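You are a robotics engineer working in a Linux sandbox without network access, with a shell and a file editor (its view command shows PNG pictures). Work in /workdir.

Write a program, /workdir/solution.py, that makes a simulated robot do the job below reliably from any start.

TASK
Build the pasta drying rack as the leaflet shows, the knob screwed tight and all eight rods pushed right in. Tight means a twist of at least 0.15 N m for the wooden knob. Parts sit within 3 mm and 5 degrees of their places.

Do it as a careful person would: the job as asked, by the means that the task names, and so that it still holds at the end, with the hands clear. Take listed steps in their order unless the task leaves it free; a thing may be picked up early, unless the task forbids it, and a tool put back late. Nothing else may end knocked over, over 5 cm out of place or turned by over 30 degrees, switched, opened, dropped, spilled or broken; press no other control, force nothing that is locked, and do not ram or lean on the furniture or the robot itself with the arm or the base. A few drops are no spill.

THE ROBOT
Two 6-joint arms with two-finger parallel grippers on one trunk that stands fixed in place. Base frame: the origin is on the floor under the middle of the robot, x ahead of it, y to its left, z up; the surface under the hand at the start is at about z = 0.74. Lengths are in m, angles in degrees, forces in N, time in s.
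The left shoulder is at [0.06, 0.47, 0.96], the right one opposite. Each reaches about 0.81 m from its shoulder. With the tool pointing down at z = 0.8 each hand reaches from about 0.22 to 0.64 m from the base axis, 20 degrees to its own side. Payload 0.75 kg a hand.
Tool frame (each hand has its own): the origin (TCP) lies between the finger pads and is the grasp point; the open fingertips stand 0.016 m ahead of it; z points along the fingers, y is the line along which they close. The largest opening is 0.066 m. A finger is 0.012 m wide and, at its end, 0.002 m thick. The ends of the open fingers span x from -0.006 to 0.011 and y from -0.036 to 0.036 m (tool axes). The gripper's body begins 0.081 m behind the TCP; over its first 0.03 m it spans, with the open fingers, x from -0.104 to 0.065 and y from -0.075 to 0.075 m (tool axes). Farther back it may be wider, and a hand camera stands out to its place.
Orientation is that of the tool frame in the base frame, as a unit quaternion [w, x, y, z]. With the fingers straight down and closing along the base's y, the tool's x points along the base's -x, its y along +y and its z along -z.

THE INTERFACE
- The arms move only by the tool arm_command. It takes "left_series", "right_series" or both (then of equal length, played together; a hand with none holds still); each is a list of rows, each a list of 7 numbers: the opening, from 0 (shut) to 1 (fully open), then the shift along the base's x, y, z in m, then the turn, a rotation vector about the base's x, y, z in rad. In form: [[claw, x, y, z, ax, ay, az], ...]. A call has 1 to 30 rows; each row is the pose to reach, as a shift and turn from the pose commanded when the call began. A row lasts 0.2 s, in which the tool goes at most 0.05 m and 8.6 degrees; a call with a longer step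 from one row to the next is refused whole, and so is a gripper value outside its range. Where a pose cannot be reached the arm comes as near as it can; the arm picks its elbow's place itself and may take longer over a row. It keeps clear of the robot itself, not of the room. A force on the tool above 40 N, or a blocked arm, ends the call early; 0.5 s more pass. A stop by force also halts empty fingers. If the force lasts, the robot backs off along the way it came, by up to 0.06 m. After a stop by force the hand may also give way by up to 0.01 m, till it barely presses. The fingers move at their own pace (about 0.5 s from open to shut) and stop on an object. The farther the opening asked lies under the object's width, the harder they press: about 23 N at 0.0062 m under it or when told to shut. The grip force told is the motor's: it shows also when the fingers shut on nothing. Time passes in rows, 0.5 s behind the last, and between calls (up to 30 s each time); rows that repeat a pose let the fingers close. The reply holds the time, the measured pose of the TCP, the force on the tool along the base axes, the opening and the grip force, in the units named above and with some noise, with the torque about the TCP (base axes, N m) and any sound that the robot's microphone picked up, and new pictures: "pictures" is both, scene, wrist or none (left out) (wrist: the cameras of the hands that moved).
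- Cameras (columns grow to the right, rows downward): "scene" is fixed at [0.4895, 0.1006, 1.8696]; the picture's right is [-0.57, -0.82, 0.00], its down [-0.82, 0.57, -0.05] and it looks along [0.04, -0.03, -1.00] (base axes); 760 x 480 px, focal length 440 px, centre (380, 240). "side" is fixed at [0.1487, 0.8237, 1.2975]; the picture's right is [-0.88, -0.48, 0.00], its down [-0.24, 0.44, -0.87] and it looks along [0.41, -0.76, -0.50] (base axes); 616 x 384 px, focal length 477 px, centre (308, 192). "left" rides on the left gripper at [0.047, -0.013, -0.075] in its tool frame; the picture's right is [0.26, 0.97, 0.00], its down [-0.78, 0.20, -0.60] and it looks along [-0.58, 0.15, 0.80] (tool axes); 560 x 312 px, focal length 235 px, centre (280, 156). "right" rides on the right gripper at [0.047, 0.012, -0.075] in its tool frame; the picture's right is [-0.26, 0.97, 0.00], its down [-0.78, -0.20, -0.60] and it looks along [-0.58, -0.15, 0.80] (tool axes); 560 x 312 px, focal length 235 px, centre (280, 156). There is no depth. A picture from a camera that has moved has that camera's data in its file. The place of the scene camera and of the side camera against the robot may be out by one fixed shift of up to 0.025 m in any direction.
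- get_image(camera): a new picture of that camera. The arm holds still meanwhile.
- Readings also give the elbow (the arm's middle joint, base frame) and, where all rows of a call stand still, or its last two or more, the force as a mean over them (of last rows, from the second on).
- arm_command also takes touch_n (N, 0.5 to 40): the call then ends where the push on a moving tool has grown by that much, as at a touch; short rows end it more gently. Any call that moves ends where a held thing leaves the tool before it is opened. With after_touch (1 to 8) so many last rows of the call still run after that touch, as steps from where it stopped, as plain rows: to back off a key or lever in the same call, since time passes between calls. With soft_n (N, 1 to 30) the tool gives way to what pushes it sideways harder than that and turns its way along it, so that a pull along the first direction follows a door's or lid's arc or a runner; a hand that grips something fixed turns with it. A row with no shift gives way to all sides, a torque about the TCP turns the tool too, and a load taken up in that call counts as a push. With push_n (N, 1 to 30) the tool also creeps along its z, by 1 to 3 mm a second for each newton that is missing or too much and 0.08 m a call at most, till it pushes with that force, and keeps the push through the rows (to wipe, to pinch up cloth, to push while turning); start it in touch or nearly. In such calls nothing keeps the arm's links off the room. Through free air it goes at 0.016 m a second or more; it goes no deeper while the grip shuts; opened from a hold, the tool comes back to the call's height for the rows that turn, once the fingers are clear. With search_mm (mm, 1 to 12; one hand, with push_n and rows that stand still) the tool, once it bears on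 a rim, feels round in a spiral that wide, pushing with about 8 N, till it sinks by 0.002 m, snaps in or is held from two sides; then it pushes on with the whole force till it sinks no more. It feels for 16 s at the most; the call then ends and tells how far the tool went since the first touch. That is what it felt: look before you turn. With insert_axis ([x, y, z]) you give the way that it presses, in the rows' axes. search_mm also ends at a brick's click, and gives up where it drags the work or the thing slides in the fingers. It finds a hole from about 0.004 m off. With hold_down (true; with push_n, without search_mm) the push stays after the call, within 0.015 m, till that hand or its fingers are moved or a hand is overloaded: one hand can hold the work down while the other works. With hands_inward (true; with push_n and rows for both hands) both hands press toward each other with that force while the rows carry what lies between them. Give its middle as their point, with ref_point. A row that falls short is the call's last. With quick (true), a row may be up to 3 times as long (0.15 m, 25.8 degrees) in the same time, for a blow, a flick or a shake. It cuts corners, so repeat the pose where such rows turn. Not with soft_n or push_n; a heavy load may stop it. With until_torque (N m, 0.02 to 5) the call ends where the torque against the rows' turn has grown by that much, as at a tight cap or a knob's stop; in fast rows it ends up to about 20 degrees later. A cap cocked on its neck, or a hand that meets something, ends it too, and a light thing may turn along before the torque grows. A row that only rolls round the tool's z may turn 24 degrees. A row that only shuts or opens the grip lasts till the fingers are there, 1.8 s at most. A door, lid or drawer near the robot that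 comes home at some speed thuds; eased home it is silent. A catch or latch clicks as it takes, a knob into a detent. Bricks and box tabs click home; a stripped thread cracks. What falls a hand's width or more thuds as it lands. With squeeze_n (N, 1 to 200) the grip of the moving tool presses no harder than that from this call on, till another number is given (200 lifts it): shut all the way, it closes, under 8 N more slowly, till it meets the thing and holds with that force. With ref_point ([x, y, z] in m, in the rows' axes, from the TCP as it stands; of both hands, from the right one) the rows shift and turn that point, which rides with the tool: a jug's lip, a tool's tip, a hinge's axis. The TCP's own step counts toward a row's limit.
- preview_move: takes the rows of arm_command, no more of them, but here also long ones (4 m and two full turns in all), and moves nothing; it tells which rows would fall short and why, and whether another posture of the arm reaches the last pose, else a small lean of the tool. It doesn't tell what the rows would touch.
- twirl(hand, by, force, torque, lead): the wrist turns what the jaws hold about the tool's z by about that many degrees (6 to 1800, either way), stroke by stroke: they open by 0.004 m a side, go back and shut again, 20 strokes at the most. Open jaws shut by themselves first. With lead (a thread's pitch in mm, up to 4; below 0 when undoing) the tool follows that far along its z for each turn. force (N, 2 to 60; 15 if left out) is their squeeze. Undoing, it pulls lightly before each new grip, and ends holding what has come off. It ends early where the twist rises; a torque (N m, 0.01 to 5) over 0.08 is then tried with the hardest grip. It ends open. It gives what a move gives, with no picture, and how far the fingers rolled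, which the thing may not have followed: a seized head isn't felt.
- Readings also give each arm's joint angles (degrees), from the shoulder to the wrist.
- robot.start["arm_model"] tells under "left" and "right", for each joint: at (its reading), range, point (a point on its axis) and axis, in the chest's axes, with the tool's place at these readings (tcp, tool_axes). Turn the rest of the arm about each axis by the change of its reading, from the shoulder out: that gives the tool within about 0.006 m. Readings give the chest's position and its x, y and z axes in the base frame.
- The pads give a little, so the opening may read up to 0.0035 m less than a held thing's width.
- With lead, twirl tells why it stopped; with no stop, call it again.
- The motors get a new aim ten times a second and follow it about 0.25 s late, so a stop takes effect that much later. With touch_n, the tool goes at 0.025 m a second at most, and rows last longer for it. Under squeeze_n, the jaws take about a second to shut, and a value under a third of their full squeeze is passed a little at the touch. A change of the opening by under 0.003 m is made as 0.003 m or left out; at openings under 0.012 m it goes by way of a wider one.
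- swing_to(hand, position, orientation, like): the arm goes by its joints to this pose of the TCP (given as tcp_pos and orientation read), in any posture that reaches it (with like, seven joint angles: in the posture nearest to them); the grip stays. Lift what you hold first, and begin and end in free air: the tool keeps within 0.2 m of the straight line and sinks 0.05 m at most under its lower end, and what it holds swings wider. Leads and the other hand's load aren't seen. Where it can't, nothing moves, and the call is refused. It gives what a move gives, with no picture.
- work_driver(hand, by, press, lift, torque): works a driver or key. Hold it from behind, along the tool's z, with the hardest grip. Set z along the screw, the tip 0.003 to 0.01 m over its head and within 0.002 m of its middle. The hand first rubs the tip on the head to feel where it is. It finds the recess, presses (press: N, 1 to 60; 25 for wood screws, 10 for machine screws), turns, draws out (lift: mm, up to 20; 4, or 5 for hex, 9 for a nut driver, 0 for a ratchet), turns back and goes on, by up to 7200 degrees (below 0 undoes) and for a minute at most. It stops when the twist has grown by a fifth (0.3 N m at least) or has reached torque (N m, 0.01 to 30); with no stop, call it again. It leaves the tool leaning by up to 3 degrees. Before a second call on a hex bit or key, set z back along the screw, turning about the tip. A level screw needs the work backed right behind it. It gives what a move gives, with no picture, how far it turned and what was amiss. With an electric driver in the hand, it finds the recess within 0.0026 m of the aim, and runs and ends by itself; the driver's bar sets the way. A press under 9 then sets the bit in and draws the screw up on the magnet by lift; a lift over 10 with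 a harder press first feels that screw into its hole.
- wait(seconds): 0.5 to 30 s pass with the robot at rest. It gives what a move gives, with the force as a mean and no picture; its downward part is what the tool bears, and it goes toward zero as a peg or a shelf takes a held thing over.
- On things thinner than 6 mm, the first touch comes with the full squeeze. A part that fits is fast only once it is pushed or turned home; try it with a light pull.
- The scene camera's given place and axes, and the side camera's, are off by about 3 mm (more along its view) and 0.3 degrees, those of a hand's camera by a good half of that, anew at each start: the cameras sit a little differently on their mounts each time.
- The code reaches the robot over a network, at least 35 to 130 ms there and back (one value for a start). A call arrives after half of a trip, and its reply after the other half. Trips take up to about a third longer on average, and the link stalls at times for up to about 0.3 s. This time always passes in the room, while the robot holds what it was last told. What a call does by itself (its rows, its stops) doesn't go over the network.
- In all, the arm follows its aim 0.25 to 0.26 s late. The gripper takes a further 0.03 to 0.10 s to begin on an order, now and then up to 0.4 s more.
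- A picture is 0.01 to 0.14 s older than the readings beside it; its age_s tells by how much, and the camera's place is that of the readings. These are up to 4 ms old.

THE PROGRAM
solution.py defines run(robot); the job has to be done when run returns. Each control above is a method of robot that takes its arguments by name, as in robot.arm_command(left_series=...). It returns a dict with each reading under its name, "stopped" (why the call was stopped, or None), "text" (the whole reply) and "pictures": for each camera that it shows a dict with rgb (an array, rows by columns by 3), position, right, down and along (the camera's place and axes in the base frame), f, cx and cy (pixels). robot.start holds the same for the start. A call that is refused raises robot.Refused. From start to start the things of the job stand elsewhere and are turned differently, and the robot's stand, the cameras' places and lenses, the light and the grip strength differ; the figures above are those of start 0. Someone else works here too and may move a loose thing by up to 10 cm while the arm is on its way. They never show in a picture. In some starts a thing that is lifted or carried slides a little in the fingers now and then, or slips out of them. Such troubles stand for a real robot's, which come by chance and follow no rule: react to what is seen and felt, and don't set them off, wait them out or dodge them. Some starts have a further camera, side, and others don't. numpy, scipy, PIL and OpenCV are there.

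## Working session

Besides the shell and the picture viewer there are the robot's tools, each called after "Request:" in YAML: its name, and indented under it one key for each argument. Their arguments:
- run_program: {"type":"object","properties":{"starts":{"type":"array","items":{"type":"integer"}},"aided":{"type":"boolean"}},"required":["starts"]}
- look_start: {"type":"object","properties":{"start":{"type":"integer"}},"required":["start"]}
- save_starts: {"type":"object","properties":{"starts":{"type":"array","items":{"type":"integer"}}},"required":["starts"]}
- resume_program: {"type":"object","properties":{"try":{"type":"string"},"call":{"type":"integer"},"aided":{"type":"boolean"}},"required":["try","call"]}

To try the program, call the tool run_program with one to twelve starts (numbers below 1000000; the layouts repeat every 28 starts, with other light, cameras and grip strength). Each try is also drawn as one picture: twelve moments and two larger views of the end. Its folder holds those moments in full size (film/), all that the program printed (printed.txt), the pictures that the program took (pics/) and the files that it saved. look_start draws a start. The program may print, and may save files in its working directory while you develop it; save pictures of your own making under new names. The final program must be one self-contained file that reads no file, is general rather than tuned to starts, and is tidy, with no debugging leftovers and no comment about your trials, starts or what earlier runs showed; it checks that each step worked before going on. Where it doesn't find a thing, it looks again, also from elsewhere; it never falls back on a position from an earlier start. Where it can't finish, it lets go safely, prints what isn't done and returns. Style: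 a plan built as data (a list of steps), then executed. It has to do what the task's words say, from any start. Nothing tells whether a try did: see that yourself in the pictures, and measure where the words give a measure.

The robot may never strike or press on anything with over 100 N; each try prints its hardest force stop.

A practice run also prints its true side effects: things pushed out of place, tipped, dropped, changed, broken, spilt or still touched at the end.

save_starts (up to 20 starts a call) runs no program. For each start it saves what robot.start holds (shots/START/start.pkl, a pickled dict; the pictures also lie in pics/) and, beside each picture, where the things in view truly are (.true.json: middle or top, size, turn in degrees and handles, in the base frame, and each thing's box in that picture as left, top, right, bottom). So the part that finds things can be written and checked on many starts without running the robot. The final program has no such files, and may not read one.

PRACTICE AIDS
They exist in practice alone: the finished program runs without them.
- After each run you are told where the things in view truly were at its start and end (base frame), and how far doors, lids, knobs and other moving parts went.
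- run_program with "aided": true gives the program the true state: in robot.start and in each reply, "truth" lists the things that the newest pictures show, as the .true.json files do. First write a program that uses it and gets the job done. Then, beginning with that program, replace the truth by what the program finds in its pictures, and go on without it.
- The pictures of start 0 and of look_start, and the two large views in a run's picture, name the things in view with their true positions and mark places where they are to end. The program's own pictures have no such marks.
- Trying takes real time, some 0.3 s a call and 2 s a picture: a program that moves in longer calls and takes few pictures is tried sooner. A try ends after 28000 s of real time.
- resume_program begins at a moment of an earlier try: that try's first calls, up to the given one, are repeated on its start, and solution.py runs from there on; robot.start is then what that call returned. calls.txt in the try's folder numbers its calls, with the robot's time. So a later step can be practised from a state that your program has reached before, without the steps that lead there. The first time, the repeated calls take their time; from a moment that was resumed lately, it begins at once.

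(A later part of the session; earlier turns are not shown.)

```bash
cd /workdir; cat dev/src/30_fit*; cat dev/src/40_world*
```

```text
# ---------------------------------------------------------------- fitting shapes to pictures

TINTING = np.array([[1 / 3, 1, 0], [1 / 3, -1, 1], [1 / 3, 0, -1]], np.float32)


class Unknown:
    """Numbers to be found, each with the spread that is expected of it."""

    def __init__(self, spread):
        self.spread = np.maximum(np.array(spread, float), 1e-7)
        self.value = np.zeros(len(self.spread))
        self.expected = np.zeros(len(self.spread))
        self.doubt = np.diag(self.spread ** 2)


def spread(across, along, tip, spin):
    """Spread of a pose: shifts across and along its z in mm, turns across and about its z in degrees."""
    return np.r_[np.array([across, across, along]) / 1000, np.array([tip, tip, spin]) * DEG]


def carried(offset):
    """Turns a small step of a pose into the step of what is fixed to it at this offset."""
    return np.block([[offset.R.T, -offset.R.T @ skew(offset.p)], [np.zeros((3, 3)), offset.R.T]])


class Guess:
    """A pose that depends on unknowns, and on the pose of a parent if it has one."""

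    def __init__(self, base, own=None, parent=None, terms=()):
        self.base, self.parent = base, parent
        self.own = None if own is None else Unknown(own)
        self.terms = list(terms) + ([] if own is None else [(self.own, np.eye(6))])

    def relative(self):
        return self.base.nudged(sum((M @ unknown.value for unknown, M in self.terms), np.zeros(6)))

    def pose(self):
        return self.relative() if self.parent is None else self.parent.pose() @ self.relative()

    def dependence(self):
        if self.parent is None:
            return self.terms
        return self.terms + [(unknown, carried(self.relative()) @ M) for unknown, M in self.parent.dependence()]


def hidden(eye, points, solids):
    """Which points lie behind or in one of the boxes."""
    blocked = np.zeros(len(points), bool)
    for at, half in solids:
        start, way = at.local(eye), (points - eye) @ at.R
        way = np.where(np.abs(way) < 1e-9, 1e-9, way)
        near, far = (0.0003 - half - start) / way, (half - 0.0003 - start) / way
        enter, leave = np.minimum(near, far).max(1), np.maximum(near, far).min(1)
        blocked |= (enter < leave) & (enter < 1) & (enter > 0)
    return blocked


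class View:
    """One picture and the pose of its camera."""

    def __init__(self, picture, camera):
        self.image = cv2.GaussianBlur(picture["rgb"].astype(np.float32), (0, 0), 0.7)
        self.f = picture["f"]
        self.centre = np.array([picture["cx"], picture["cy"]]) - 0.5
        self.camera = camera
        self.clear = np.zeros(self.image.shape[:2], np.uint8)
        self.clear[3:-3, 3:-3] = 1
        self.solids, self.hands, self.maps = [], {}, {}
        dx, dy = (cv2.Sobel(self.image, cv2.CV_32F, *order, scale=0.125) for order in ((1, 0), (0, 1)))
        self.tensor = [cv2.GaussianBlur((a * b).sum(2), (0, 0), 0.8) for a, b in ((dx, dx), (dx, dy), (dy, dy))]
        self.grain = max(2.0, 1.3 * float(np.sqrt(np.median(self.tensor[0] + self.tensor[2]))))

    def project(self, points, camera=None):
        seen = (camera or self.camera).local(points)
        return seen[..., :2] / np.maximum(seen[..., 2:], 1e-3) * self.f + self.centre

    def shows(self, pixels):
        rows, columns = self.clear.shape
        return self.clear[np.clip(pixels[..., 1] + 0.5, 0, rows - 1).astype(int),
                          np.clip(pixels[..., 0] + 0.5, 0, columns - 1).astype(int)] > 0

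    def mask_fingers(self, tool, opening):
        covered = np.zeros_like(self.clear)
        for hull, side in itertools.product(FINGER_HULLS, (1, -1)):
            pixels = self.project(tool((hull + opening / 2 * EY) * (1, side, 1)))
            cv2.fillConvexPoly(covered, cv2.convexHull(np.round(pixels).astype(np.int32)), 1)
        self.clear &= 1 - cv2.dilate(covered, np.ones((5, 5), np.uint8))

    def edge_map(self, reach):
        """For eight directions, how near each pixel is to an edge across that direction."""
        if reach not in self.maps:
            xx, xy, yy = self.tensor
            layers = []
            for angle in np.arange(8) * np.pi / 8:
                lead = np.maximum(np.cos(2 * angle) * (xx - yy) + np.sin(2 * angle) * 2 * xy - 0.6 * (xx + yy), 0) * 2.5
                layer = (lead / (lead + (2 * self.grain) ** 2) * self.clear).astype(np.float32)
                if reach > 1:
                    layer = cv2.dilate(cv2.blur(layer, (3, 3)), np.ones((reach | 1, reach | 1), np.uint8))
                    layer = cv2.GaussianBlur(layer, (0, 0), reach / 2.5)
                layer = np.where(self.clear > 0, layer, 0.6 * layer + 0.15)
                layers.append(layer.astype(np.float16))
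            self.maps[reach] = np.array(layers)
        return self.maps[reach]

    def find_edges(self, pixels, normals, reach):
        """How far along each normal the likeliest edge lies, and how clear it is."""
        steps = np.arange(-reach - 1, reach + 1.01, 0.5)
        along = normals[:, ::-1] * (1, -1)
        profile = 0
        for offset in (-1.5, 0, 1.5):
            grid = ((pixels + offset * along)[:, None] + normals[:, None] * steps[:, None]).astype(np.float32)
            profile = profile + cv2.remap(self.image, grid[..., 0], grid[..., 1], cv2.INTER_LINEAR,
                                          borderMode=cv2.BORDER_REPLICATE) / 3
        slope = np.linalg.norm(profile[:, 2:] - profile[:, :-2], axis=2)
        before, here, after = slope[:, :-2], slope[:, 1:-1], slope[:, 2:]
        clarity = here ** 2 / (here ** 2 + (1.5 * self.grain) ** 2) * ((here >= before) & (here > after))
        k = (clarity * here ** 0.25 * np.exp(-0.5 * (steps[2:-2] / (0.6 * reach)) ** 2)).argmax(1)
        pick = np.arange(len(k)), k
        bend = np.minimum(before[pick] - 2 * here[pick] + after[pick], -1e-6)
        distance = steps[2:-2][k] + np.clip(0.25 * (before[pick] - after[pick]) / bend, -0.5, 0.5)
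        return distance, clarity[pick] * self.shows(pixels + normals * distance[:, None])


def rod_evidence(view, pose, steps):
    """For each of the steps along a rod's axis, how much the view's edges and colours speak for the rod."""
    axis = pose(np.outer(steps, UP))
    side = unit(np.cross(pose.R[:, 2], view.camera.p - axis))[:, None]
    angles = np.array([-90, 90, -40, -20, 0, 20, 40])[:, None] * DEG
    points = axis[:, None] + ROD_RADIUS * (np.cos(angles) * np.cross(side, pose.R[:, 2]) + np.sin(angles) * side)
    pixels = view.project(points).astype(np.float32)
    shown = view.shows(pixels) & (view.camera.local(points)[..., 2] > 0.015)
    shown &= ~hidden(view.camera.p, points.reshape(-1, 3), view.solids).reshape(shown.shape)
    along = np.gradient(pixels[:, 4], axis=0)
    normals = np.repeat(unit(along)[:, ::-1] * (1, -1), 2, 0)
    distance, clarity = view.find_edges(pixels[:, :2].reshape(-1, 2), normals, 2)
    support = np.full(shown.shape, 0.4)
    support[:, :2] = (clarity * np.exp(-0.5 * distance ** 2)).reshape(-1, 2)
    colours = np.log(cv2.remap(view.image, pixels[..., 0], pixels[..., 1], cv2.INTER_LINEAR) + 8) @ TINTING
    for end, line in itertools.product((1, -1), range(2, 7)):
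        sure, half = np.nonzero(shown[:, line] & (np.abs(steps) < 0.06))[0][::end][-20:], steps * end >= 0
        if len(sure) > 5:
            apart = (colours[half, line] - np.median(colours[sure, line], 0)) / (0.25, 0.05, 0.06)
            support[half, line] = np.exp(-0.5 * (apart ** 2).sum(1))
    lengths = np.minimum(np.linalg.norm(along, axis=1), 1.5)
    return ((support - 0.4) * shown) @ np.repeat([1 / 2, 1 / 5], (2, 5)) * lengths


class Fit:
    """Finds the unknowns for which the shapes' edges lie on the pictures' edges.

    Each sighting is (view, guess of its camera, [(name, shape, guess of its pose), ...]).
    """

    def __init__(self, sightings):
        self.sightings = sightings
        self.slots, size = {}, 0
        for _, camera, bodies in sightings:
            for guess in [camera] + [body[2] for body in bodies]:
                for unknown, _ in guess.dependence():
                    if unknown not in self.slots:
                        self.slots[unknown] = slice(size, size + len(unknown.spread))
                        size += len(unknown.spread)
        self.spread = np.concatenate([unknown.spread for unknown in self.slots])
        self.random = np.random.default_rng(0)
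        self.match, self.seen, self.score = {}, {}, 0.0

    def get(self):
        return np.concatenate([unknown.value - unknown.expected for unknown in self.slots]) / self.spread

    def put(self, x):
        for unknown, slot in self.slots.items():
            unknown.value = unknown.expected + x[slot] * unknown.spread

    def samples(self, view, camera, bodies, gap):
        """Visible edge points: pixels, normals, their change with the unknowns, body names, points per edge."""
        eye = camera.pose()
        poses = [guess.pose() for _, _, guess in bodies]
        solids = view.solids + [(pose @ at, half) for pose, body in zip(poses, bodies) for at, half in body[1].solids]
        found = []
        for (name, shape, guess), pose in zip(bodies, poses):
            local, ways, counts = shape.outline(pose.local(eye.p), gap / view.f)
            points = pose(local)
            keep = (eye.local(points)[:, 2] > 0.015) & view.shows(view.project(points, eye))
            keep[keep] = ~hidden(eye.p, points[keep], solids)
            local, ways, counts, seen = local[keep], ways[keep], counts[keep], eye.local(points[keep])
            lens = np.zeros((len(seen), 2, 3))
            lens[:, 0, 0] = lens[:, 1, 1] = 1
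            lens[:, :, 2] = -seen[:, :2] / seen[:, 2:]
            lens *= view.f / seen[:, 2, None, None]
            moved = lens @ (eye.R.T @ pose.R)
            by_body = np.concatenate([moved, np.cross(local[:, None], moved)], 2)
            by_camera = -np.concatenate([lens, np.cross(seen[:, None], lens)], 2)
            J = np.zeros((len(seen), 2, len(self.spread)))
            for change, source in ((by_body, guess), (by_camera, camera)):
                for unknown, M in source.dependence():
                    J[..., self.slots[unknown]] += change @ (M * unknown.spread)
            normals = unit(np.einsum("nij,nj->ni", moved, ways))[:, ::-1] * (1, -1)
            found.append((view.project(points[keep], eye), normals, J, np.full(len(seen), name), counts))
        return [np.concatenate(column) for column in zip(*found)]

    def refine(self, reaches=(4, 3, 2, 2)):
        x = self.get()
        for reach in reaches:
            rows = []
            for view, camera, bodies in self.sightings:
                pixels, normals, J, names, counts = self.samples(view, camera, bodies, 3)
                if len(pixels):
                    slopes = np.einsum("ni,nij->nj", normals, J)
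                    rows.append((*view.find_edges(pixels, normals, reach), slopes, names, counts))
            if not rows:
                self.match, self.seen, self.score = {}, {}, -np.inf
                return self
            distance, clarity, J, names, counts = (np.concatenate(column) for column in zip(*rows))
            step, width = np.zeros(len(x)), reach / 3.5
            for _ in range(6):
                trust = (clarity / (1 + ((distance - J @ step) / width) ** 2)) ** 2
                weight = trust / (0.4 * width ** 2 + 0.02 * counts)
                H = J.T @ (J * weight[:, None]) + np.eye(len(x))
                step = np.linalg.solve(H, J.T @ (weight * distance) - x)
            x = x + step
            self.put(x)
        agree = clarity * np.exp(-0.5 * ((distance - J @ step) / 0.7) ** 2)
        self.match = {name: float(agree[names == name].mean()) for name in set(names)}
        self.seen = {name: float(agree[names == name].sum()) for name in set(names)}
        self.score = float((agree - 0.25).sum() - x @ x / 2)
        doubt = np.linalg.inv(H) * np.outer(self.spread, self.spread)
        for unknown, slot in self.slots.items():
            unknown.doubt = doubt[slot, slot]
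        return self

    def candidates(self, count):
        """A few different values of the unknowns that suit the pictures, by a narrowing random search."""
        x0 = self.get()
        parts = [(view, *self.samples(view, camera, bodies, 5)[:3]) for view, camera, bodies in self.sightings]
        parts = [part for part in parts if len(part[1])]
        if not parts:
            return []
        J = np.concatenate([np.einsum("ni,nij->nj", part[2], part[3]) for part in parts])
        gains, axes = np.linalg.eigh(J.T @ J / len(J))
        gains = np.sqrt(np.maximum(gains, 1e-9))
        swarm = self.random.normal(size=(2500, len(x0))) * self.random.uniform(0.3, 1.3, (2500, 1))
        for reach in [r for r in (16, 8, 4) if r < gains[-1]] + [4, 2, 2, 1]:
            score = -(swarm ** 2).sum(1) / 2
            for view, pixels, normals, slope in parts:
                layers = view.edge_map(reach)
                moved = pixels + 0.5 + ((swarm - x0) @ slope.reshape(-1, len(x0)).T).reshape(len(swarm), -1, 2)
                layer = np.round(np.arctan2(normals[:, 1], normals[:, 0]) / (np.pi / 8)).astype(int) % 8
                score += layers[layer, np.clip(moved[..., 1], 0, layers.shape[1] - 1).astype(int),
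                                np.clip(moved[..., 0], 0, layers.shape[2] - 1).astype(int)].sum(1, dtype=np.float32)
            swarm, best = swarm[np.argsort(-score)[:400]], []
            while len(swarm) and len(best) < 24:
                best.append(swarm[0])
                swarm = swarm[np.linalg.norm((swarm - swarm[0]) @ axes * gains, axis=1) > 0.6 * reach + 0.6]
            best = np.array(best)
            jitter = self.random.normal(size=(1200, len(x0))) * np.minimum(0.5, 0.4 * reach / gains) @ axes.T
            swarm = np.vstack([best, best[(len(best) * self.random.random(1200) ** 2).astype(int)] + jitter])
        return list(best[:count])

    def search(self, count=4):
        results = []
        for x in [self.get()] + self.candidates(count):
            self.put(x)
            results.append((self.refine((4, 2.5, 2)).score, self.get()))
        self.put(max(results, key=lambda result: result[0])[1])
        return self.refine((2, 2))


# ---------------------------------------------------------------- what the robot knows of the room

TABLE = 0.74
FURNITURE = [span((100, 1400), (-1200, 1200), (300, 1000 * TABLE)), span((-300, 190), (-700, 700), (300, 850))]
VIEW_JITTER, VIEW_ERROR = spread(0.6, 0.6, 0.13, 0.13), spread(3, 3, 0.45, 0.45)
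GRIP_DEPTH = 0.008
PLAY = {"post": spread(0.2, 0.4, 0.7, 1.0), "pale hub": spread(0.25, 0.4, 0.5, 1.2),
        "spacer": spread(0.25, 0.4, 0.5, 1.2), "dark hub": spread(0.25, 0.5, 0.5, 1.2), "knob": spread(0.5, 2, 2, 0)}
DROOP = 2.3 * DEG
FAINTNESS = {"knob": 0.08}


def camera_pose(picture):
    U, _, V = np.linalg.svd(np.array([picture["right"], picture["down"], picture["along"]], float).T)
    return Pose(picture["position"], U @ V)


def bulk_of(things):
    return [box for thing in things for box in placed(thing.pose, thing.shape.bulk)]


def lying(things, freedom):
    """Guesses that let the things slide and turn on the table, the rods together with their rests."""
    guesses = {thing: Guess(thing.pose, freedom) for thing in things if thing.kind != "rod"}
    rests = [thing for thing in things if thing.kind == "rest"]
    for rod in (thing for thing in things if thing.kind == "rod"):
        rest = min(rests, key=lambda rest: norm(rest.pose.p - rod.pose.p))
        guesses[rod] = Guess(rest.pose.inv() @ rod.pose, None, guesses[rest])
    return guesses


class Thing:
    """A thing on the table, or carried by a hand or another thing, from which its place then counts."""

    def __init__(self, name, place):
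        self.name, self.place, self.carrier, self.seat = name, place, None, None
        self.missing, self.tumbled, self.entered, self.order = False, False, False, None
        self.kind = name.rstrip("0123456789 ")
        self.shape = SHAPES[self.kind]

    @property
    def pose(self):
        return self.place if self.carrier is None else self.carrier.pose @ self.place

    @property
    def arm(self):
        return self.carrier if isinstance(self.carrier, Arm) else None

    @property
    def astray(self):
        """Whether it is a loose rod that may have no room for the fingertips under it."""
        return self.kind == "rod" and self.tumbled and self.carrier is None

    def rests_on(self, other):
        return self is other or isinstance(self.carrier, Thing) and self.carrier.rests_on(other)

    def pose_in(self, view):
        return view.tools[self.arm.name] @ self.place if self.arm else self.pose

    def hand_over(self, carrier, seat=None):
        pose = self.pose
        self.carrier, self.seat, self.entered = carrier, seat, False
        self.place = pose if carrier is None else carrier.pose.inv() @ pose

    def lose(self):
        self.hand_over(None)
        self.missing = True

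    def freedom(self, wide):
        """The unknown of its place, and how that moves it; 'wide' widens the ways in which it can slide."""
        if self.arm:
            swivel = 2.0 * wide if self.kind == "knob" else 0.7
            slide = 0.05 if self.entered else 1.5 * wide
            unknown = Unknown(np.r_[np.array([slide, 0.5, slide]) / 1000, np.array([swivel, 1.5 * wide, swivel]) * DEG])
            return unknown, carried(self.place.shifted(-GRIP_DEPTH * UP))
        spin = min(wide * max(1.0, 0.05 / self.shape.bulk[0][1].max()), 15)
        if self.kind == "foot":
            unknown, change = Unknown(spread(2 * wide, 1.5, 0.4, spin)), carried(Pose(R=self.place.R))
            resting = Pose((*self.place.p[:2], TABLE), rz(self.place.yaw))
        elif self.carrier is None:
            unsettled = self.tumbled and (self.missing or self.kind != "rod")
            height, tip = (2 * wide, 1.5 * wide) if unsettled else (0.8, 0.7 if self.kind == "post" else 0.3)
            return Unknown(spread(2 * wide, height, tip, spin)), carried(Pose(R=self.place.R))
        elif self.kind == "rod":
            out, down = unit(self.seat.p * (1, 1, 0)), -np.sign(self.carrier.pose.R[2, 2]) * UP
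            tip = Pose(self.seat.p - out * ROD_LENGTH / 2, np.c_[down, np.cross(out, down), out])
            unknown = Unknown(np.r_[np.array([0.3, 0.2, 2 * wide]) / 1000, np.array([1.5, 0.7, 0]) * DEG])
            change, resting = carried(tip.inv() @ self.seat), tip @ Pose(R=ry(DROOP)) @ tip.inv() @ self.seat
        else:
            widening = (1, 1, 1, wide, wide, 1) if self.kind == "post" else (1, 1, wide, 1, 1, 1)
            unknown, change, resting = Unknown(PLAY[self.kind] * widening), np.eye(6), self.seat
        unknown.expected = np.linalg.solve(change, self.place.step_to(resting))
        return unknown, change


class Shot:
    """A picture with the joint readings of its moment."""

    def __init__(self, world, name, picture):
        self.name, self.picture = name, picture
        self.joints = {hand: arm.read_q() for hand, arm in world.arms.items()}
        self.openings = {hand: arm.opening for hand, arm in world.arms.items()}
        if name in HANDS:
            chain, q = world.arms[name].chain, self.joints[name]
            tool, read = camera_pose(picture) @ world.told_mounts[name].inv(), chain.pose(q)
            J = chain.jacobian(q, read.p)
            miss = np.r_[tool.p - read.p, rotvec(tool.R @ read.R.T)]
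            self.joints[name] = q + J.T @ np.linalg.solve(J @ J.T + 1e-4 * np.eye(6), miss)


class World:
    """Where the cameras and the things are."""

    def __init__(self, link):
        self.link = link
        self.arms = {hand: Arm(link, hand) for hand in HANDS}
        pictures = link.reading["pictures"]
        self.told_mounts = {hand: self.arms[hand].read_pose().inv() @ camera_pose(pictures[hand]) for hand in HANDS}
        self.mounts = dict(self.told_mounts)
        self.overhead = camera_pose(pictures["scene"])
        self.things = {}

    def all(self, kind):
        return [thing for thing in self.things.values() if thing.kind == kind]

    def nearest_arm(self, point):
        return min(self.arms.values(), key=lambda arm: norm(arm.chain.shoulder - point))

    def other(self, arm):
        return next(other for other in self.arms.values() if other is not arm)

    def held(self, arm):
        return [thing for thing in self.things.values() if thing.arm is arm]

    def free_arms(self):
        return [arm for arm in self.arms.values() if not self.held(arm)]

    def shoot(self, name):
        return Shot(self, name, self.link.call("get_image", camera=name)["pictures"][name])

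    def view(self, shot):
        """The shot as the present calibration explains it."""
        joints = {hand: shot.joints[hand] + arm.zero for hand, arm in self.arms.items()}
        tools = {hand: arm.chain.pose(joints[hand]).shifted(arm.shift) for hand, arm in self.arms.items()}
        view = View(shot.picture, tools[shot.name] @ self.mounts[shot.name] if shot.name in HANDS else self.overhead)
        view.name, view.tools, view.joints = shot.name, tools, joints
        for hand, arm in self.arms.items():
            if hand == shot.name:
                view.mask_fingers(tools[hand], shot.openings[hand])
            else:
                view.solids += arm_boxes(arm, joints[hand], shot.openings[hand])
        return view

    def look(self, name):
        return self.view(self.shoot(name))

    def screened(self, view, sought):
        """The view in which all things but the sought ones only hide what is behind them."""
        view = copy.copy(view)
        view.solids = view.solids + [box for thing in self.things.values() if thing not in sought and not thing.missing
                                     for box in placed(thing.pose_in(view), thing.shape.solids)]
        return view

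    def sighting(self, view, camera, guesses):
        bodies = [(thing.name, thing.shape, guess) for thing, guess in guesses.items()]
        return self.screened(view, guesses), camera, bodies

    def locate(self, views, things, wide=1.0):
        """Fits the things to the views, as the first view's arm has it; the fit's 'places' are the result."""
        things = list(things)
        for thing in things:
            if isinstance(thing.carrier, Thing) and thing.carrier not in things:
                things.append(thing.carrier)
        guesses = {thing: Guess(thing.place, terms=[thing.freedom(wide)]) for thing in things}
        for thing, guess in guesses.items():
            guess.parent = guesses.get(thing.carrier)
        sightings = []
        for view in views:
            held = {thing: Guess(thing.place, None, Guess(view.tools[thing.arm.name]), guess.terms)
                    for thing, guess in guesses.items() if thing.arm}
            near = view.name == views[0].name and norm(view.camera.p - views[0].camera.p) < 0.05
            error = None if view is views[0] else VIEW_JITTER if near else VIEW_ERROR
            sightings.append(self.sighting(view, Guess(view.camera, error), {**guesses, **held}))
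        fit = Fit(sightings).search()
        fit.places = {thing: guess.relative() for thing, guess in guesses.items()}
        note("locate", [v.name for v in views], wide, {t.name: (round(fit.match.get(t.name, 0), 2), round(fit.seen.get(t.name, 0)), (g.terms[0][0].value / spread(1, 1, 1, 1)).round(1).tolist()) for t, g in guesses.items()})
        keep_fit(fit, "locate")
        return fit

    def see(self, views, wanted, others=(), wides=(1.0, 4.0), witnessed=False, least=0.5):
        """Updates the things' places; tells whether the wanted ones were found and, if 'witnessed', another."""
        best, bar = None, 0.0
        for wide in wides:
            fit = self.locate(views, [*wanted, *others], wide)
            matches = [fit.match[thing.name] + FAINTNESS.get(thing.kind, 0) if fit.seen.get(thing.name, 0) > 10 else 0
                       for thing in [*wanted, *others]]
            matches = matches[:len(wanted)] + ([max(matches[len(wanted):])] if witnessed else [])
            if min(matches) > least and sum(matches) > bar:
                best, bar = fit, sum(matches) + 0.08
            if best and min(matches) > 0.68:
                break
        if best:
            for thing, place in best.places.items():
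                if thing in wanted or thing.kind != "rod":
                    thing.place = place
            for view, (_, camera, _) in zip(views, best.sightings):
                view.camera = camera.pose()
        return best is not None

    def rods_on(self, rest):
        return [rod for rod in self.all("rod") if rod.carrier is None and not rod.missing
                and level_distance(rod.pose.p, rest.pose.p) < 0.08 and rod.pose.p[2] > TABLE + 0.013]

    def see_rest(self, view, rest):
        """Updates a rest, which slides easily, by the rods on it."""
        rods = self.rods_on(rest)
        guesses = lying([rest, *rods], spread(8, 0.8, 0.3, 2) * (0.3, 1, 1, 1, 1, 1))
        fit = Fit([self.sighting(view, Guess(view.camera), guesses)]).search()
        note("rest", rest.name, (guesses[rest].own.value / spread(1, 1, 1, 1)).round(1).tolist(), {str(k): round(v, 2) for k, v in fit.match.items()})
        if np.mean([fit.match.get(rod.name, 0) for rod in rods]) > 0.65:
            spin = rz(guesses[rest].own.value[5])
            for thing, guess in guesses.items():
                thing.place = Pose((*guess.pose().p[:2], thing.pose.p[2]), spin @ thing.pose.R)

    def find_ends(self, views, rod):
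        """Shifts a rod along its axis if the views clearly show its ends elsewhere."""
        steps = np.arange(-125, 126) / 1000
        evidence = sum(rod_evidence(self.screened(view, [rod]), rod.pose_in(view), steps) for view in views)
        scores = np.convolve(evidence, np.abs(steps[40:-40]) <= ROD_LENGTH / 2, "valid")
        shifts = steps[85:-85]
        gains = scores - scores[shifts == 0] - 50 * np.abs(shifts)
        shift = shifts[gains.argmax()]
        note("ends", rod.name, round(shift * 1e3), round(gains.max(), 1), gains.max() > 2.5 + 280 * abs(shift))
        if gains.max() > 2.5 + 280 * abs(shift):
            rod.place = rod.place @ Pose(shift * UP)

    def gauge(self, views, rod):
        """Updates a rod in its hub from views of the rack; tells whether they show how far it stands out."""
        unknown, change = rod.freedom(3)
        guess = Guess(rod.place, None, Guess(rod.carrier.pose), [(unknown, change)])
        fit = Fit([self.sighting(view, Guess(view.camera), {rod: guess}) for view in views]).search()
        note("gauge", rod.name, round(fit.match.get(rod.name, 0), 2), round(np.sqrt(unknown.doubt[2, 2]) * 1e3, 2), round(norm(guess.relative().p[:2]) * 1e3, 1))
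        keep_fit(fit, "gauge")
        if fit.match.get(rod.name, 0) < 0.5:
            return False
        rod.place = guess.relative()
        return unknown.doubt[2, 2] < 0.00065 ** 2

    def obstacles(self, arm, ignore=(), other_at=None):
        """Boxes round all that the arm has to keep clear of."""
        other = self.other(arm)
        boxes = FURNITURE + bulk_of(thing for thing in self.things.values() if not thing.arm and thing not in ignore)
        for q in [other.aim] if other_at is None else other_at:
            boxes += [(at, half + 0.006) for at, half in arm_boxes(other, q, other.opening)]
            for thing in self.held(other):
                boxes += placed(other.tool(q) @ thing.place, thing.shape.bulk)
        return boxes

    def space(self, arm, ignore=(), opening=None, other_at=None):
        load = [box for thing in self.held(arm) if thing not in ignore for box in placed(thing.place, thing.shape.bulk)]
        return Space(arm, arm.opening if opening is None else opening, self.obstacles(arm, ignore, other_at), load)

    def travel(self, arm, q):
        """Moves the arm to the joint angles, and the other arm out of its way first."""
        if np.abs(q - arm.aim).max() < 0.1 * DEG:
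            return
        if self.space(arm).gap(q) < min(0.012, self.space(arm, other_at=[]).gap(q)):
            self.park(self.other(arm))
        try:
            path = self.space(arm).route(arm.aim, q)
        except Trouble:
            self.park(self.other(arm))
            path = self.space(arm).route(arm.aim, q)
        self.space(arm).travel(path)

    def park(self, arm):
        """Draws the arm back to its own side, out of the overhead camera's way."""
        pose = Pose((0.27, arm.chain.shoulder[1] * 1.1, 1.08), tool_axes(-arm.chain.sense * 15 * DEG, 30 * DEG))
        q, space = arm.solve(pose), self.space(arm)
        if np.abs(q - arm.aim).max() > 6 * DEG:
            space.travel(space.route(arm.aim, q))

    def sight(self, arm, point, azimuth, tilt, roll, distance):
        """Takes a picture with the hand's camera from about this direction, or None where the arm has no room."""
        space, side, outward = self.space(arm), arm.chain.sense, heading(point - arm.chain.shoulder)
        for farther, steeper in itertools.product((0, 0.04, 0.08), (0, 12, 24, 36)):
            R = tool_axes(outward + side * azimuth * DEG, (tilt + steeper) * DEG, side * roll * DEG)
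            q = arm.posture(Pose(point - R @ (-0.04, 0, distance + farther), R))
            if space.allows(q) and q[4] > 20 * DEG and space.gap(q) > 0.05:
                self.travel(arm, q)
                return self.shoot(arm.name)
        return None
```

```bash
cd /workdir; cat dev/src/70_rack*
```

```text
# ---------------------------------------------------------------- the steps of the job

KNOB_REACH = 0.492
KNOB_LOOSE, KNOB_TIGHT = 0.2452, 0.239
LEVELS = {"pale hub": POST_SHOULDER, "spacer": POST_SHOULDER + HUB_HEIGHT,
          "dark hub": POST_SHOULDER + HUB_HEIGHT + SPACER_HEIGHT}
TWIST_SOUGHT, TWIST_ENOUGH = 0.28, 0.21
HOLES = [(hub, number) for hub in HUBS for number in range(4)]


def symmetries(kind):
    """The poses, in its own axes, in which a part takes up the same room."""
    turns = [Pose(R=rz(angle * DEG)) for angle in range(0, 360, 30 if kind in ("rod", "knob") else 90)]
    if kind in ("post", "knob"):
        return turns
    flip = Pose((0, 0, 2 * GRIP_POINTS[kind][0] * (kind != "rod")), rx(np.pi))
    return turns + [each @ flip for each in turns]


class Rack:
    """What it takes to build the rack."""

    def __init__(self, world):
        self.world, self.hands, self.lookout = world, Hands(world), Lookout(world)
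        self.emptied = []

    def survey(self):
        self.lookout.survey()

    def empty_hands(self):
        for thing in self.world.things.values():
            if thing.arm:
                self.hands.put_down(thing.arm, thing, thing.pose.p)

    def drags(self):
        """Ways (cost, points, small parts in the way, boxes swept) for the foot to come within the knob's reach."""
        world, foot = self.world, self.world.things["foot"]
        others = [thing for thing in world.things.values() if thing is not foot and not thing.arm]
        boxes = [(thing, at, half) for thing in others for at, half in placed(thing.pose, thing.shape.bulk)]
        owners, boxes = np.array([box[0].name for box in boxes]), stacked([box[1:] for box in boxes])
        small, overhang = np.isin(owners, SMALL_PARTS), FOOT_HALF * np.abs(foot.pose.R[0, :2]).sum()
        for arm, radius, angle in itertools.product(world.arms.values(), (0.475, 0.45), range(36, 70, 3)):
            x, y, _ = arm.chain.shoulder
            goal = (x, y, TABLE) + radius * rz(-np.sign(y) * angle * DEG)[:, 0]
            if goal[0] - overhang < 0.215:
                continue
            cost = ((level_distance(goal, world.other(arm).chain.shoulder) - 0.58) / 0.05) ** 2
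            away = {thing.name: level_distance(goal, thing.pose.p) for thing in others}
            cost += sum((max(0, 0.3 - away[name]) / 0.06) ** 2 for name in ("rest 1", "rest 2", "holder"))
            crowding = {name for name in away if name in SMALL_PARTS and away[name] < 0.15}
            aside = np.cross(UP, unit(goal - foot.pose.p))
            for bend, share in [(0, 0.5), *itertools.product((-0.1, -0.05, 0.05, 0.1), (0.15, 0.5, 0.85))]:
                corners = [foot.pose.p, foot.pose.p + share * (goal - foot.pose.p) + bend * aside, goal]
                points = np.vstack([np.linspace(a, b, 9)[1:] for a, b in zip(corners, corners[1:])])
                swept = [box for point in points for box in placed(Pose(point, foot.pose.R), foot.shape.bulk)]
                gaps = gaps_between(boxes, stacked(swept))
                now = gaps_between(boxes, stacked(bulk_of([foot])))
                close = gaps < np.minimum(0.022, now - 0.003)
                if not (close & ~small).any():
                    blockers = [thing for thing in others if thing.name in crowding | set(owners[close])]
                    effort = 5 * len(blockers) + 15 * abs(bend) + 3 * norm(goal - foot.pose.p)
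                    yield cost + effort, [corners[0], *points[1::2]], blockers, swept

    def bring_foot(self):
        """Slides the foot to where a hand can turn the knob from straight above."""
        world, foot, planner = self.world, self.world.things["foot"], self.hands.planner
        for _ in range(8):
            self.lookout.review()
            if level_distance(foot.pose.p, world.nearest_arm(foot.pose.p).chain.shoulder) < KNOB_REACH:
                return
            for _, points, blockers, swept in sorted(self.drags(), key=lambda drag: drag[0] + planner.chance()):
                how = planner.drag(foot, points, blockers)
                if how:
                    break
            else:
                self.empty_hands()
                raise Trouble("the foot has no way to come within reach")
            note("drag", how[0].name, np.array(points)[:, :2].round(3).tolist(), [b.name for b in blockers])
            if blockers:
                self.hands.shift(blockers[0], blockers[0].pose.p, [(at, half + 0.02) for at, half in swept])
            else:
                self.hands.drag(foot, points, *how)
            for arm in world.arms.values():
                world.park(arm)
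        raise Trouble("the foot does not come within reach")

    def stand_post(self):
        """Stands the post in the foot, after bringing that within reach again if it has been moved."""
        if self.world.things["post"].seat is None:
            self.bring_foot()
        self.hands.join([self.world.things["post"]], self.joint("post"), self.world.arms.values())

    def joint(self, name):
        """Where the named part goes."""
        things = self.world.things
        post, stack = things["post"], [things[part] for part in reversed(LEVELS) if things[part].seat is not None]
        if name == "post":
            seats = [Pose((0, 0, FOOT_HEIGHT)) @ each for each in symmetries(name)]
            return Joint(things["foot"], seats, (0, 0, FOOT_HEIGHT), -UP, TENON_LENGTH)
        if name == "knob":
            seats = [Pose((0, 0, KNOB_LOOSE)) @ each for each in symmetries(name)]
            return Joint(post, seats, (0, 0, STUD_TOP), -UP, STUD_TOP - KNOB_LOOSE, 10 * DEG, stack)
        seats = [Pose((0, 0, LEVELS[name]), rz(45 * DEG * (name == "dark hub"))) @ each for each in symmetries(name)]
        return Joint(post, seats, (0, 0, NECK_TOP), -UP, NECK_TOP - LEVELS[name], 40 * DEG,
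                     [post] + [thing for thing in stack if thing.name != name])

    def fit_part(self, name):
        if self.world.things[name].carrier is None:
            self.lookout.review()
        self.hands.join([self.world.things[name]], self.joint(name), self.world.arms.values())

    def twist(self, arm):
        return abs(arm.read("moment")[2])

    def stroke(self, arm, end, snug):
        """Turns the held knob towards the wrist's end angle; gives the twists felt in small steps once it is snug."""
        twists, way = [], np.sign(end - arm.aim[5])
        while (end - arm.aim[5]) * way > 5 * DEG:
            if snug:
                arm.roll(arm.aim[5] + way * 4 * DEG, 4 * DEG)
                twists.append(self.twist(arm))
                if max(twists) > TWIST_SOUGHT or len(twists) > 7 and min(twists[-6:]) > 0.14:
                    break
                snug = len(twists) < 6 or max(twists[-6:]) > 0.14
            else:
                angle = arm.aim[5] + way * min(50 * DEG, (end - arm.aim[5]) * way)
                stopped = arm.roll(angle, 8 * DEG, until_torque=0.1)
                snug = stopped or self.twist(arm) > 0.15
                note("turn", round(arm.aim[5] / DEG), stopped, self.twist(arm))
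        return twists

    def tighten_knob(self):
        world, knob, joint = self.world, self.world.things["knob"], self.joint("knob")
        if knob.carrier is not joint.carrier:
            self.fit_part("knob")
        arm = world.nearest_arm(knob.pose.p)
        begin, end = arm.zero[5] + np.array([-150, 150]) * DEG * arm.chain.sense

        def grip(height=0.0):
            """The wrist wound back, with the fingers round the knob's rim."""
            point = joint.carrier.pose((0, 0, knob.place.p[2] + 0.028 + height))
            q = arm.solve(Pose(point, tool_axes(heading(point - arm.chain.shoulder), 0)))
            return np.r_[q[:5], begin]

        arm.set_opening(0.048)
        postures = [grip(), np.r_[grip()[:5], 0], np.r_[grip()[:5], np.pi / 2], grip(0.03)]
        self.hands.post_hands(arm, joint, [(knob.shape, knob.pose, joint.opening)], postures)
        twists = []
        for stroke in range(16):
            if not self.hands.watch(arm, knob, joint, (1, 3)) and stroke == 0:
                raise Trouble("the knob is not to be seen on the post")
            arm.settle(arm.tool(grip()), 0.0012, tries=3)
            arm.set_opening(0)
            try:
                if not self.hands.holds(arm, knob):
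                    if arm.opening < 0.015:
                        knob.lose()
                    raise Trouble("the fingers did not close on the knob")
                arm.press(arm.target, -2.5 * UP * (knob.place.p[2] > KNOB_LOOSE - 0.002))
                twists = self.stroke(arm, end, bool(twists) and twists[-1] > 0.14)
            finally:
                arm.set_opening(0.048)
            note("stroke", stroke, round(knob.place.p[2] * 1e3, 1), twists, truth_of(world, "knob"), truth_of(world, "foot"))
            knob.seat = Pose((0, 0, max(KNOB_TIGHT, knob.seat.p[2] - 0.0008)), knob.seat.R)
            arm.glide(arm.target.shifted(0.02 * UP))
            if max(twists, default=0) > TWIST_SOUGHT or len(twists) > 7 and np.median(twists[-4:]) > TWIST_ENOUGH:
                self.hands.watch(arm, knob, joint, (1, 3))
                note("tight", knob.place.p * 1e3)
                if knob.place.p[2] > KNOB_TIGHT + 0.0028:
                    raise Trouble("the knob has seized before it is down")
                print(f"The knob is down, with a twist of {max(twists):.2f} N m as read at the wrist.")
                return
            arm.roll(begin, 20 * DEG)
        raise Trouble("the knob does not come tight")

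    def hole(self, name, number):
        """The joint of one of the hub's holes, its hand and the rod in it; those to the left are the left hand's."""
        world, hub, rank = self.world, self.world.things[name], (0, 3, 1, 2)[number]
        if hub.order is None:
            hub.order = sorted(map(rod_hole, range(4)), key=lambda mouth: -(hub.pose @ mouth).p[1])
        mouth = hub.order[rank]
        seats = [mouth @ Pose((0, 0, ROD_LENGTH / 2 - ROD_DEPTH)) @ each for each in symmetries("rod")]
        witnesses = [hub] + [world.things[other] for other in SMALL_PARTS if other != name]
        rods = [rod for rod in world.all("rod") if rod.carrier is hub and unit(rod.seat.p[:2]) @ mouth.R[:2, 2] > 0.9]
        joint = Joint(hub, seats, mouth.p, -mouth.R[:, 2], ROD_DEPTH, None, witnesses)
        return joint, world.arms[HANDS[rank // 2]], rods

    def spare_rods(self):
        return [rod for rod in self.world.all("rod") if rod.seat is None and not rod.missing]

    def can_pick(self, rod, filled=(), emptied=()):
        """Whether a hand could pick the rod up if these holes were filled and those emptied."""
        world, things = self.world, self.world.things
        joints, gone = [self.hole(*each)[0] for each in filled], [self.hole(*each)[2][0] for each in emptied]
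        world.things = {name: thing for name, thing in things.items() if thing not in gone}
        world.things.update({joint: Thing("rod", joint.carrier.pose @ joint.seats[0]) for joint in joints})
        try:
            return self.hands.planner.grasp(rod, None, world.arms.values(), 12.0) is not None
        finally:
            world.things = things

    def rods_for(self, hole):
        """The rods to choose from: one that would soon be covered, else a fallen one, else any, the nearest first."""
        (joint, arm, _), spare = self.hole(*hole), self.spare_rods()
        centre = joint.carrier.pose.p
        spare.sort(key=lambda rod: ((rod.pose.p[1] > centre[1]) != (arm.name == "left"), norm(rod.pose.p - centre)))
        if any(rod.arm for rod in spare) or self.hands.planner.whim > 1:
            return spare
        coming = [hole] + [other for other in HOLES if other != hole and not self.hole(*other)[2]]
        lasting = {rod: next((count for count in range(len(coming), 0, -1) if self.can_pick(rod, coming[:count])), 0)
                   for rod in spare if self.can_pick(rod)}
        queue = sorted(lasting, key=lasting.get)
        note("lasting", {rod.name: count for rod, count in lasting.items()})
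        if any(lasting[rod] <= index for index, rod in enumerate(queue)):
            return queue[:1]
        return [rod for rod in queue if rod.tumbled and self.hands.planner.grasp(rod, None, [arm], 12.0)][:1] or spare

    def uncover(self, rod):
        """Takes out the fewest fitted rods that keep the hands from a fallen one."""
        filled = [hole for hole in reversed(HOLES) if self.hole(*hole)[2]]
        if self.can_pick(rod) or not self.can_pick(rod, emptied=filled):
            return
        choices = (holes for count in range(1, len(filled) + 1) for holes in itertools.combinations(filled, count))
        for hole in next((holes for holes in choices if self.can_pick(rod, emptied=holes)), ()):
            joint, _, rods = self.hole(*hole)
            note("uncover", rod.name, hole)
            self.emptied.insert(0, hole)
            self.hands.take_out(rods[0], joint, lambda place: level_distance(place.p, rod.pose.p) > ROD_LENGTH)

    def fill(self, hole):
        joint, arm, rods = self.hole(*hole)
        self.hands.join(rods or self.rods_for(hole), joint, [arm])

    def fit_rod(self, name, number):
        """Fills a hole, or checks a filled one; holes that had to be emptied are filled again first."""
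        if len(self.world.free_arms()) == len(HANDS):
            for rod in self.spare_rods():
                self.uncover(rod)
        while self.emptied:
            self.fill(self.emptied[0])
            self.emptied.pop(0)
        self.fill((name, number))

    def recover(self):
        """After a mishap: frees the hands, puts down what keeps failing, and finds what was dropped or moved."""
        world = self.world
        for arm in world.arms.values():
            arm.rest()
            for thing in world.held(arm):
                if not self.hands.holds(arm, thing):
                    thing.lose()
            if not world.held(arm):
                arm.set_opening(max(arm.opening, 0.03))
            space = world.space(arm)
            for step in (-0.05 * arm.target.R[:, 2], 0.05 * UP) if space.gap(arm.aim) < 0.01 else ():
                q = arm.posture(arm.target.shifted(step))
                if q is not None and space.gap(q) > space.gap(arm.aim) and np.abs(q - arm.aim).max() < 0.6:
                    arm.glide(arm.tool(q), 0.006)
                    break
        for arm in world.arms.values():
            for thing in world.held(arm):
                if self.hands.planner.whim == 3 and thing.kind != "post":
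                    thing.tumbled = True
                    self.hands.put_down(arm, thing, thing.pose.p)
            world.park(arm)
        self.lookout.review()

    def withdraw(self):
        """Puts down whatever is still held, and takes the hands clear."""
            self.empty_hands()
        for arm in self.world.arms.values():
            with contextlib.suppress(Trouble):
                self.world.park(arm)


# ---------------------------------------------------------------- the plan

PLAN = [
    ("find the parts", Rack.survey),
    ("bring the foot within reach", Rack.bring_foot),
    ("stand the post in the foot", Rack.stand_post),
    ("slide the pale hub onto the post", Rack.fit_part, "pale hub"),
    ("slide the spacer onto the post", Rack.fit_part, "spacer"),
    ("slide the dark hub onto the post", Rack.fit_part, "dark hub"),
    ("set the knob on the post", Rack.fit_part, "knob"),
    ("screw the knob tight", Rack.tighten_knob),
    *[(f"push rod {number + 1} into the {hub}", Rack.fit_rod, hub, number) for hub, number in HOLES],
    *[(f"check rod {number + 1} of the {hub}", Rack.fit_rod, hub, number)
      for number in (0, 2, 1, 3) for hub in HUBS],
]
ATTEMPTS = 10


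def carry_out(rack, title, action, *arguments):
    """Does one step, with new attempts after mishaps; tells whether it worked."""
    for attempt in range(ATTEMPTS):
        rack.hands.planner.whim = attempt % 4
        try:
            if attempt and action is not Rack.survey:
                rack.recover()
            action(rack, *arguments)
            return True
        except Exception as error:
            note("TROUBLE", error, "" if isinstance(error, Trouble) else traceback.format_exc())
            print(f"Mishap in the step '{title}': {str(error).split(';')[0]}.")
    return False


def build(rack, plan):
    for index, step in enumerate(plan):
        note("STEP", step[0], rack.world.link.reading["time_s"], round(time.process_time()))
        if not carry_out(rack, *step):
            print("Not done: " + "; ".join(title for title, *_ in plan[index:]) + ".")
            break
        checkpoint(rack.world, step[0])
    else:
        print("The rack is built.")
    rack.withdraw()
```

```bash
cd /workdir; cat dev/src/55_lookout*; cat dev/load.py; cat dev/notes.py; cat dev/mk.py
```

```text
# ---------------------------------------------------------------- finding things, and finding them again

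FOUND, SURE = 1.05, 1.15
RESTING_TILTS = {"foot": (0,), "post": (90,), "rod": (90,), "knob": (0, 74, 90, 124, 180)}
RAISED_TOPS = [("rest", (0.065, 0.08), ROD_REST_HEIGHT - ROD_RADIUS), ("foot", FOOT_HALF, FOOT_HEIGHT)]
SMALL_PARTS = ("pale hub", "dark hub", "spacer", "knob")


def restings(kind):
    """The ways in which a thing can lie on a level top, the most upright first."""
    turns = [ry(tilt * DEG) for tilt in RESTING_TILTS.get(kind, (0, 90))]
    return [Pose(-(SHAPES[kind].edges[:, 0] @ R[2]).min() * UP, R) for R in turns]


def ways_to_lie(kind):
    """The ways to look for a fallen thing; a rod may have one end on something."""
    return restings(kind) + [Pose((0, 0, 0.02), ry(83 * DEG))] * (kind == "rod")


def square(point, half):
    return np.clip([point[:2] - half, point[:2] + half], *WORK_AREA)


class Lookout:
    """Keeps track of the things that lie loose on the table."""

    def __init__(self, world):
        self.world = world

    def survey(self):
        world = self.world
        world.things = {}
        for arm in world.arms.values():
            arm.rest()
            world.park(arm)
        overview = world.shoot("scene")
        groups = [(kind, {kind: Pose()}) for kind in ("leaflet", "foot")]
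        groups += [("rods on rest", {f"rest {i + 1}": Pose(), **{f"rod {4 * i + j + 1}": ON_REST[j] for j in range(4)}})
                   for i in range(2)]
        groups += [(kind, {kind: Pose()}) for kind in ("spacer", "dark hub", "knob", "pale hub")]
        groups += [("post in holder", {"holder": Pose(), "post": IN_HOLDER})]
        for kind, members in groups:
            quality, pose = Search(world.screened(world.view(overview), ()), kind).best()
            note("survey", kind, round(quality, 2), pose.p, round(pose.yaw / DEG))
            for name, offset in members.items():
                world.things[name] = Thing(name, pose @ offset)
                world.things[name].missing = quality < FOUND and kind != "leaflet"
        Calibration(world).run(overview)
        for kind, members in groups:
            things = [world.things[name] for name in members]
            if things[0].missing:
                quality, pose, _ = self.hunt(things, [(kind, Pose())])[0]
                if quality < FOUND:
                    raise Trouble(f"the {kind} is nowhere to be seen")
                for thing, offset in zip(things, members.values()):
                    thing.place, thing.missing = pose @ offset, False

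    def heights(self, places):
        """The height of what a thing would lie on at each of the places."""
        heights, points = np.full(len(places), TABLE), np.c_[places, np.full(len(places), TABLE)]
        for kind, half, top in RAISED_TOPS:
            for thing in self.world.all(kind):
                heights[np.all(np.abs(thing.pose.local(points)[:, :2]) < half, 1) & (not thing.missing)] = TABLE + top
        return heights

    def search(self, view, things, ways, area=WORK_AREA):
        """How well the likeliest of the ways (kind, resting) suits the view, its pose and its kind."""
        view = self.world.screened(view, [other for other in self.world.things.values()
                                          if other.kind == "rest" or any(map(other.rests_on, things))])
        view.solids += [(at, half + (0.008 if twin.seat else 0.003)) for twin in self.world.all(things[0].kind)
                        if twin not in things and not twin.missing for at, half in bulk_of([twin])]
        found = [(*Search(view, kind, resting).best(area, self.heights), kind) for kind, resting in ways]
        note("search", view.name, [(kind, round(q, 2), pose.p.round(3).tolist()) for q, pose, kind in found])
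        return max(found, key=lambda each: each[0])

    def sights(self, spot, azimuths, distance):
        """Views of the spot from these sides, as far as a free hand has room for them."""
        world = self.world
        arms = sorted(world.free_arms(), key=lambda arm: norm(arm.chain.shoulder - spot))
        for arm, azimuth in itertools.product(arms, azimuths):
            shot = world.sight(arm, spot, azimuth, 15, 0, distance)
            if shot:
                yield world.view(shot)

    def hunt(self, things, ways):
        """Searches from above, then with the hands' cameras; gives the likeliest finds, the best first."""
        world, last, found = self.world, things[0].pose.p * (1, 1, 0) + TABLE * UP, []
        for arm in world.arms.values():
            world.park(arm)
        view = world.look("scene")
        for _ in range(3):
            found.append(self.search(view, things, ways))
            view.solids = view.solids + placed(found[-1][1], SHAPES[found[-1][2]].bulk)
        grid = [np.array([x, y, TABLE]) for x in (0.4, 0.7) for y in (-0.42, -0.14, 0.14, 0.42)]
        spots = [(pose.p, 0.04) for quality, pose, _ in found if quality > 0.85]
        spots += [(spot, 0.22) for spot in [last] + sorted(grid, key=lambda spot: norm(spot - last))]
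        for spot, half in spots:
            for view in itertools.islice(self.sights(spot, (0, -30, 30), 0.22), 1):
                found.append(self.search(view, things, ways, square(spot, half)))
                if found[-1][0] > SURE:
                    return found[-1:]
        return sorted(found, key=lambda each: -each[0])[:4]

    def scrutinise(self, thing):
        """Finds out from two sides how a fallen part lies, perhaps leaning on something; tells whether it is there."""
        world, first = self.world, thing.place
        body, half = max(thing.shape.bulk, key=lambda box: box[1].prod())
        views = list(itertools.islice(self.sights(first(body.p), (-35, 35, 0), 0.09 + 1.5 * half.max()), 2))
        if not views:
            return False
        places = [first] + [self.search(view, [thing], [(thing.kind, resting)], square(first.p, 0.02 + half.max()))[1]
                            for view in views for resting in ways_to_lie(thing.kind)]
        places += [place.swung(place(body.p), np.pi * UP) for place in places if thing.kind in ("post", "knob")]
        for wide, count in ((6, 4), (4, 2), (2, 1)):
            fits = []
            for place in places:
                thing.place = place
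                fits.append(world.locate(views, [thing], wide))
            fits.sort(key=lambda fit: -fit.score)
            places = [fit.places[thing] for fit in fits[:count]]
            note("scrutinise", wide, [(round(fit.score), round(fit.match.get(thing.name, 0), 2), round(fit.places[thing].lean / DEG), round(heading(fit.places[thing].R[:, 2]) / DEG)) for fit in fits[:5] if fit.score > 0])
        there = fits[0].match.get(thing.name, 0) > (0.68 if thing.kind == "rod" else 0.56) and fits[0].score > 20
        thing.place = places[0] if there else first
        if thing.kind == "rod" and thing.pose(np.outer((-0.5, 0.5), ROD_LENGTH * UP))[:, 2].max() < TABLE + 0.013:
            thing.place = Pose((*thing.pose.p[:2], TABLE), rz(heading(thing.pose.R[:, 2]))) @ restings("rod")[0]
        note("scrutinised", thing.name, there, len(views), thing.pose(body.p).round(3).tolist(), round(thing.pose.lean / DEG), truth_of(world, thing.name))
        return there

    def retrieve(self, thing):
        """Finds a thing that was moved or has fallen."""
        things, ways, yaw = [thing], [(thing.kind, resting) for resting in ways_to_lie(thing.kind)[:2]], thing.pose.yaw
        if thing.kind == "post":
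            things, ways = things + self.world.all("holder"), ways + [("post in holder", Pose())]
        finds = self.hunt(things, ways)
        for quality, pose, kind in finds:
            thing.place, thing.tumbled = pose, kind not in ("foot", "post in holder")
            if thing.tumbled and self.scrutinise(thing) or quality > FOUND and kind != "rod":
                break
        else:
            quality, thing.place, kind = finds[0]
            if quality < FOUND:
                raise Trouble(f"the {thing.name} is nowhere to be seen")
        if kind == "post in holder":
            things[1].place, thing.place = pose, pose @ IN_HOLDER
        if kind == "foot":
            thing.place = pose @ Pose(R=rz(yaw - pose.yaw - wrap(yaw - pose.yaw, np.pi / 2)))
        thing.missing = False

    def review(self):
        """Looks from above whether the loose parts are still where they were, and finds those that are not."""
        world = self.world
        view = world.look("scene")
        for thing in world.things.values():
            if thing.carrier is None and thing.kind in COLOURS and thing.kind not in ("leaflet", "rod"):
                standing = thing.kind == "post" and not thing.tumbled
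                things = [world.things["holder"], thing] if standing else [thing]
                pose = things[0].pose
                sought = [other for other in world.things.values() if any(map(other.rests_on, things))]
                search = Search(world.screened(view, sought), "post in holder" if standing else thing.kind,
                                Pose(R=pose.R) if thing.tumbled else Pose())
                if not thing.missing and search.shown(pose.p) > 0.9:
                    quality = search.best(square(pose.p, 0.012), lambda places: pose.p[2])[0]
                    note("review", thing.name, round(quality, 2))
                    thing.missing = quality < 0.8
        for thing in world.things.values():
            if thing.missing:
                self.retrieve(thing)
import glob,sys
for _f in sorted(glob.glob('/workdir/dev/src/[0-8]*.py'))+['/workdir/dev/devlog.py']: exec(compile(open(_f).read(),_f,'exec'))
import json
def note(*a): print(*a)
def dec(p):
    if 'rgb' not in p: p['rgb']=cv2.imdecode(np.frombuffer(p['png'],np.uint8),1)
    return p
def sheet(ims,cols,out='/workdir/pics/m1.png'):
    h=max(i.shape[0] for i in ims);w=max(i.shape[1] for i in ims);S=np.zeros((h*((len(ims)+cols-1)//cols),w*cols,3),np.uint8)
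    for k,i in enumerate(ims): S[k//cols*h:k//cols*h+i.shape[0],k%cols*w:k%cols*w+i.shape[1]]=i
    cv2.imwrite(out,S)
class Lk:
    def __init__(s,st): s.reading=dict(st)
def rundir(r): return sorted(glob.glob(f'/workdir/runs/{r}*'))[0]
def getlog(r): return pickle.load(open(rundir(r)+'/log.pkl','rb'))
def world_at(r,c):
    S=pickle.load(open(rundir(r)+'/states.pkl','rb')); L=getlog(r); lk=Lk(L[0][2]); return restore(lk,{**S[c],'call':c}),L
def view_at(W,L,i,cam=None):
    for n,k,r in L[:i+1]: W.link.reading.update(r)
    cam=cam or L[i][1].get('camera') or list(L[i][2]['pictures'])[0]
    return W.view(Shot(W,cam,dec(L[i][2]['pictures'][cam])))
def true_world(k):
    st=pickle.load(open(f'/workdir/shots/{k}/start.pkl','rb')); W=World(Lk(st)); TT={}
    for f in glob.glob(f'/workdir/shots/{k}/pics/*.true.json'):
        for t in json.load(open(f))['things']: TT[t['name'],tuple(t['centre'])]=t
    T=truth_things([t for t in TT.values() if t['name']!='leaflet'])
    W.things={n:Thing(n,P) for n,P in T.items() if n in SHAPES or n[:3] in('rod','res')}
    return W
# nt.py run a b [regex to drop]
import sys,re,glob
f=sorted(glob.glob(f'/workdir/runs/{sys.argv[1]}*'))[0]+'/notes.txt'; a,b=int(sys.argv[2]),int(sys.argv[3]); drop=sys.argv[4] if len(sys.argv)>4 else 'CHECKPOINT'
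for l in open(f):
    m=re.match(r'\[(\d+)\]',l)
    if m and a<=int(m[1])<=b and not re.search(drop,l):
        l=re.sub(r'np\.(float64|str_)\(([^)]*)\)',r'\2',l.rstrip()); l=re.sub(r'(\d\.\d{3})\d+',r'\1',l); l=re.sub(r"[',]","",l); l=re.sub(r' +',' ',l); l=re.sub(r'(?<![\d.])(-?)0\.',r'\1.',l)
        if 'locate' in l: l=re.sub(r'(?<=\)) (spacer|post|pale hub|dark hub|foot): \(([.\d]+) (\d+) \[[^\]]*\]\)',r' \1:\2',l)
        print(l[:200])
# mk.py exp [run call] -> solution.py
import sys,glob,pickle
s=''.join(open(f).read() for f in sorted(glob.glob('/workdir/dev/src/*.py')) if '90_' not in f)+open('/workdir/dev/devlog.py').read()
if len(sys.argv)>2:
    S=pickle.load(open(sorted(glob.glob(f'/workdir/runs/{sys.argv[2]}*'))[0]+'/states.pkl','rb')); c=int(sys.argv[3])
    s+='RESUME = '+repr({**S[c],'call':c})+'\n'
s+=open(f'/workdir/dev/{sys.argv[1]}.py').read(); compile(s,'solution.py','exec'); open('/workdir/solution.py','w').write(s)
```

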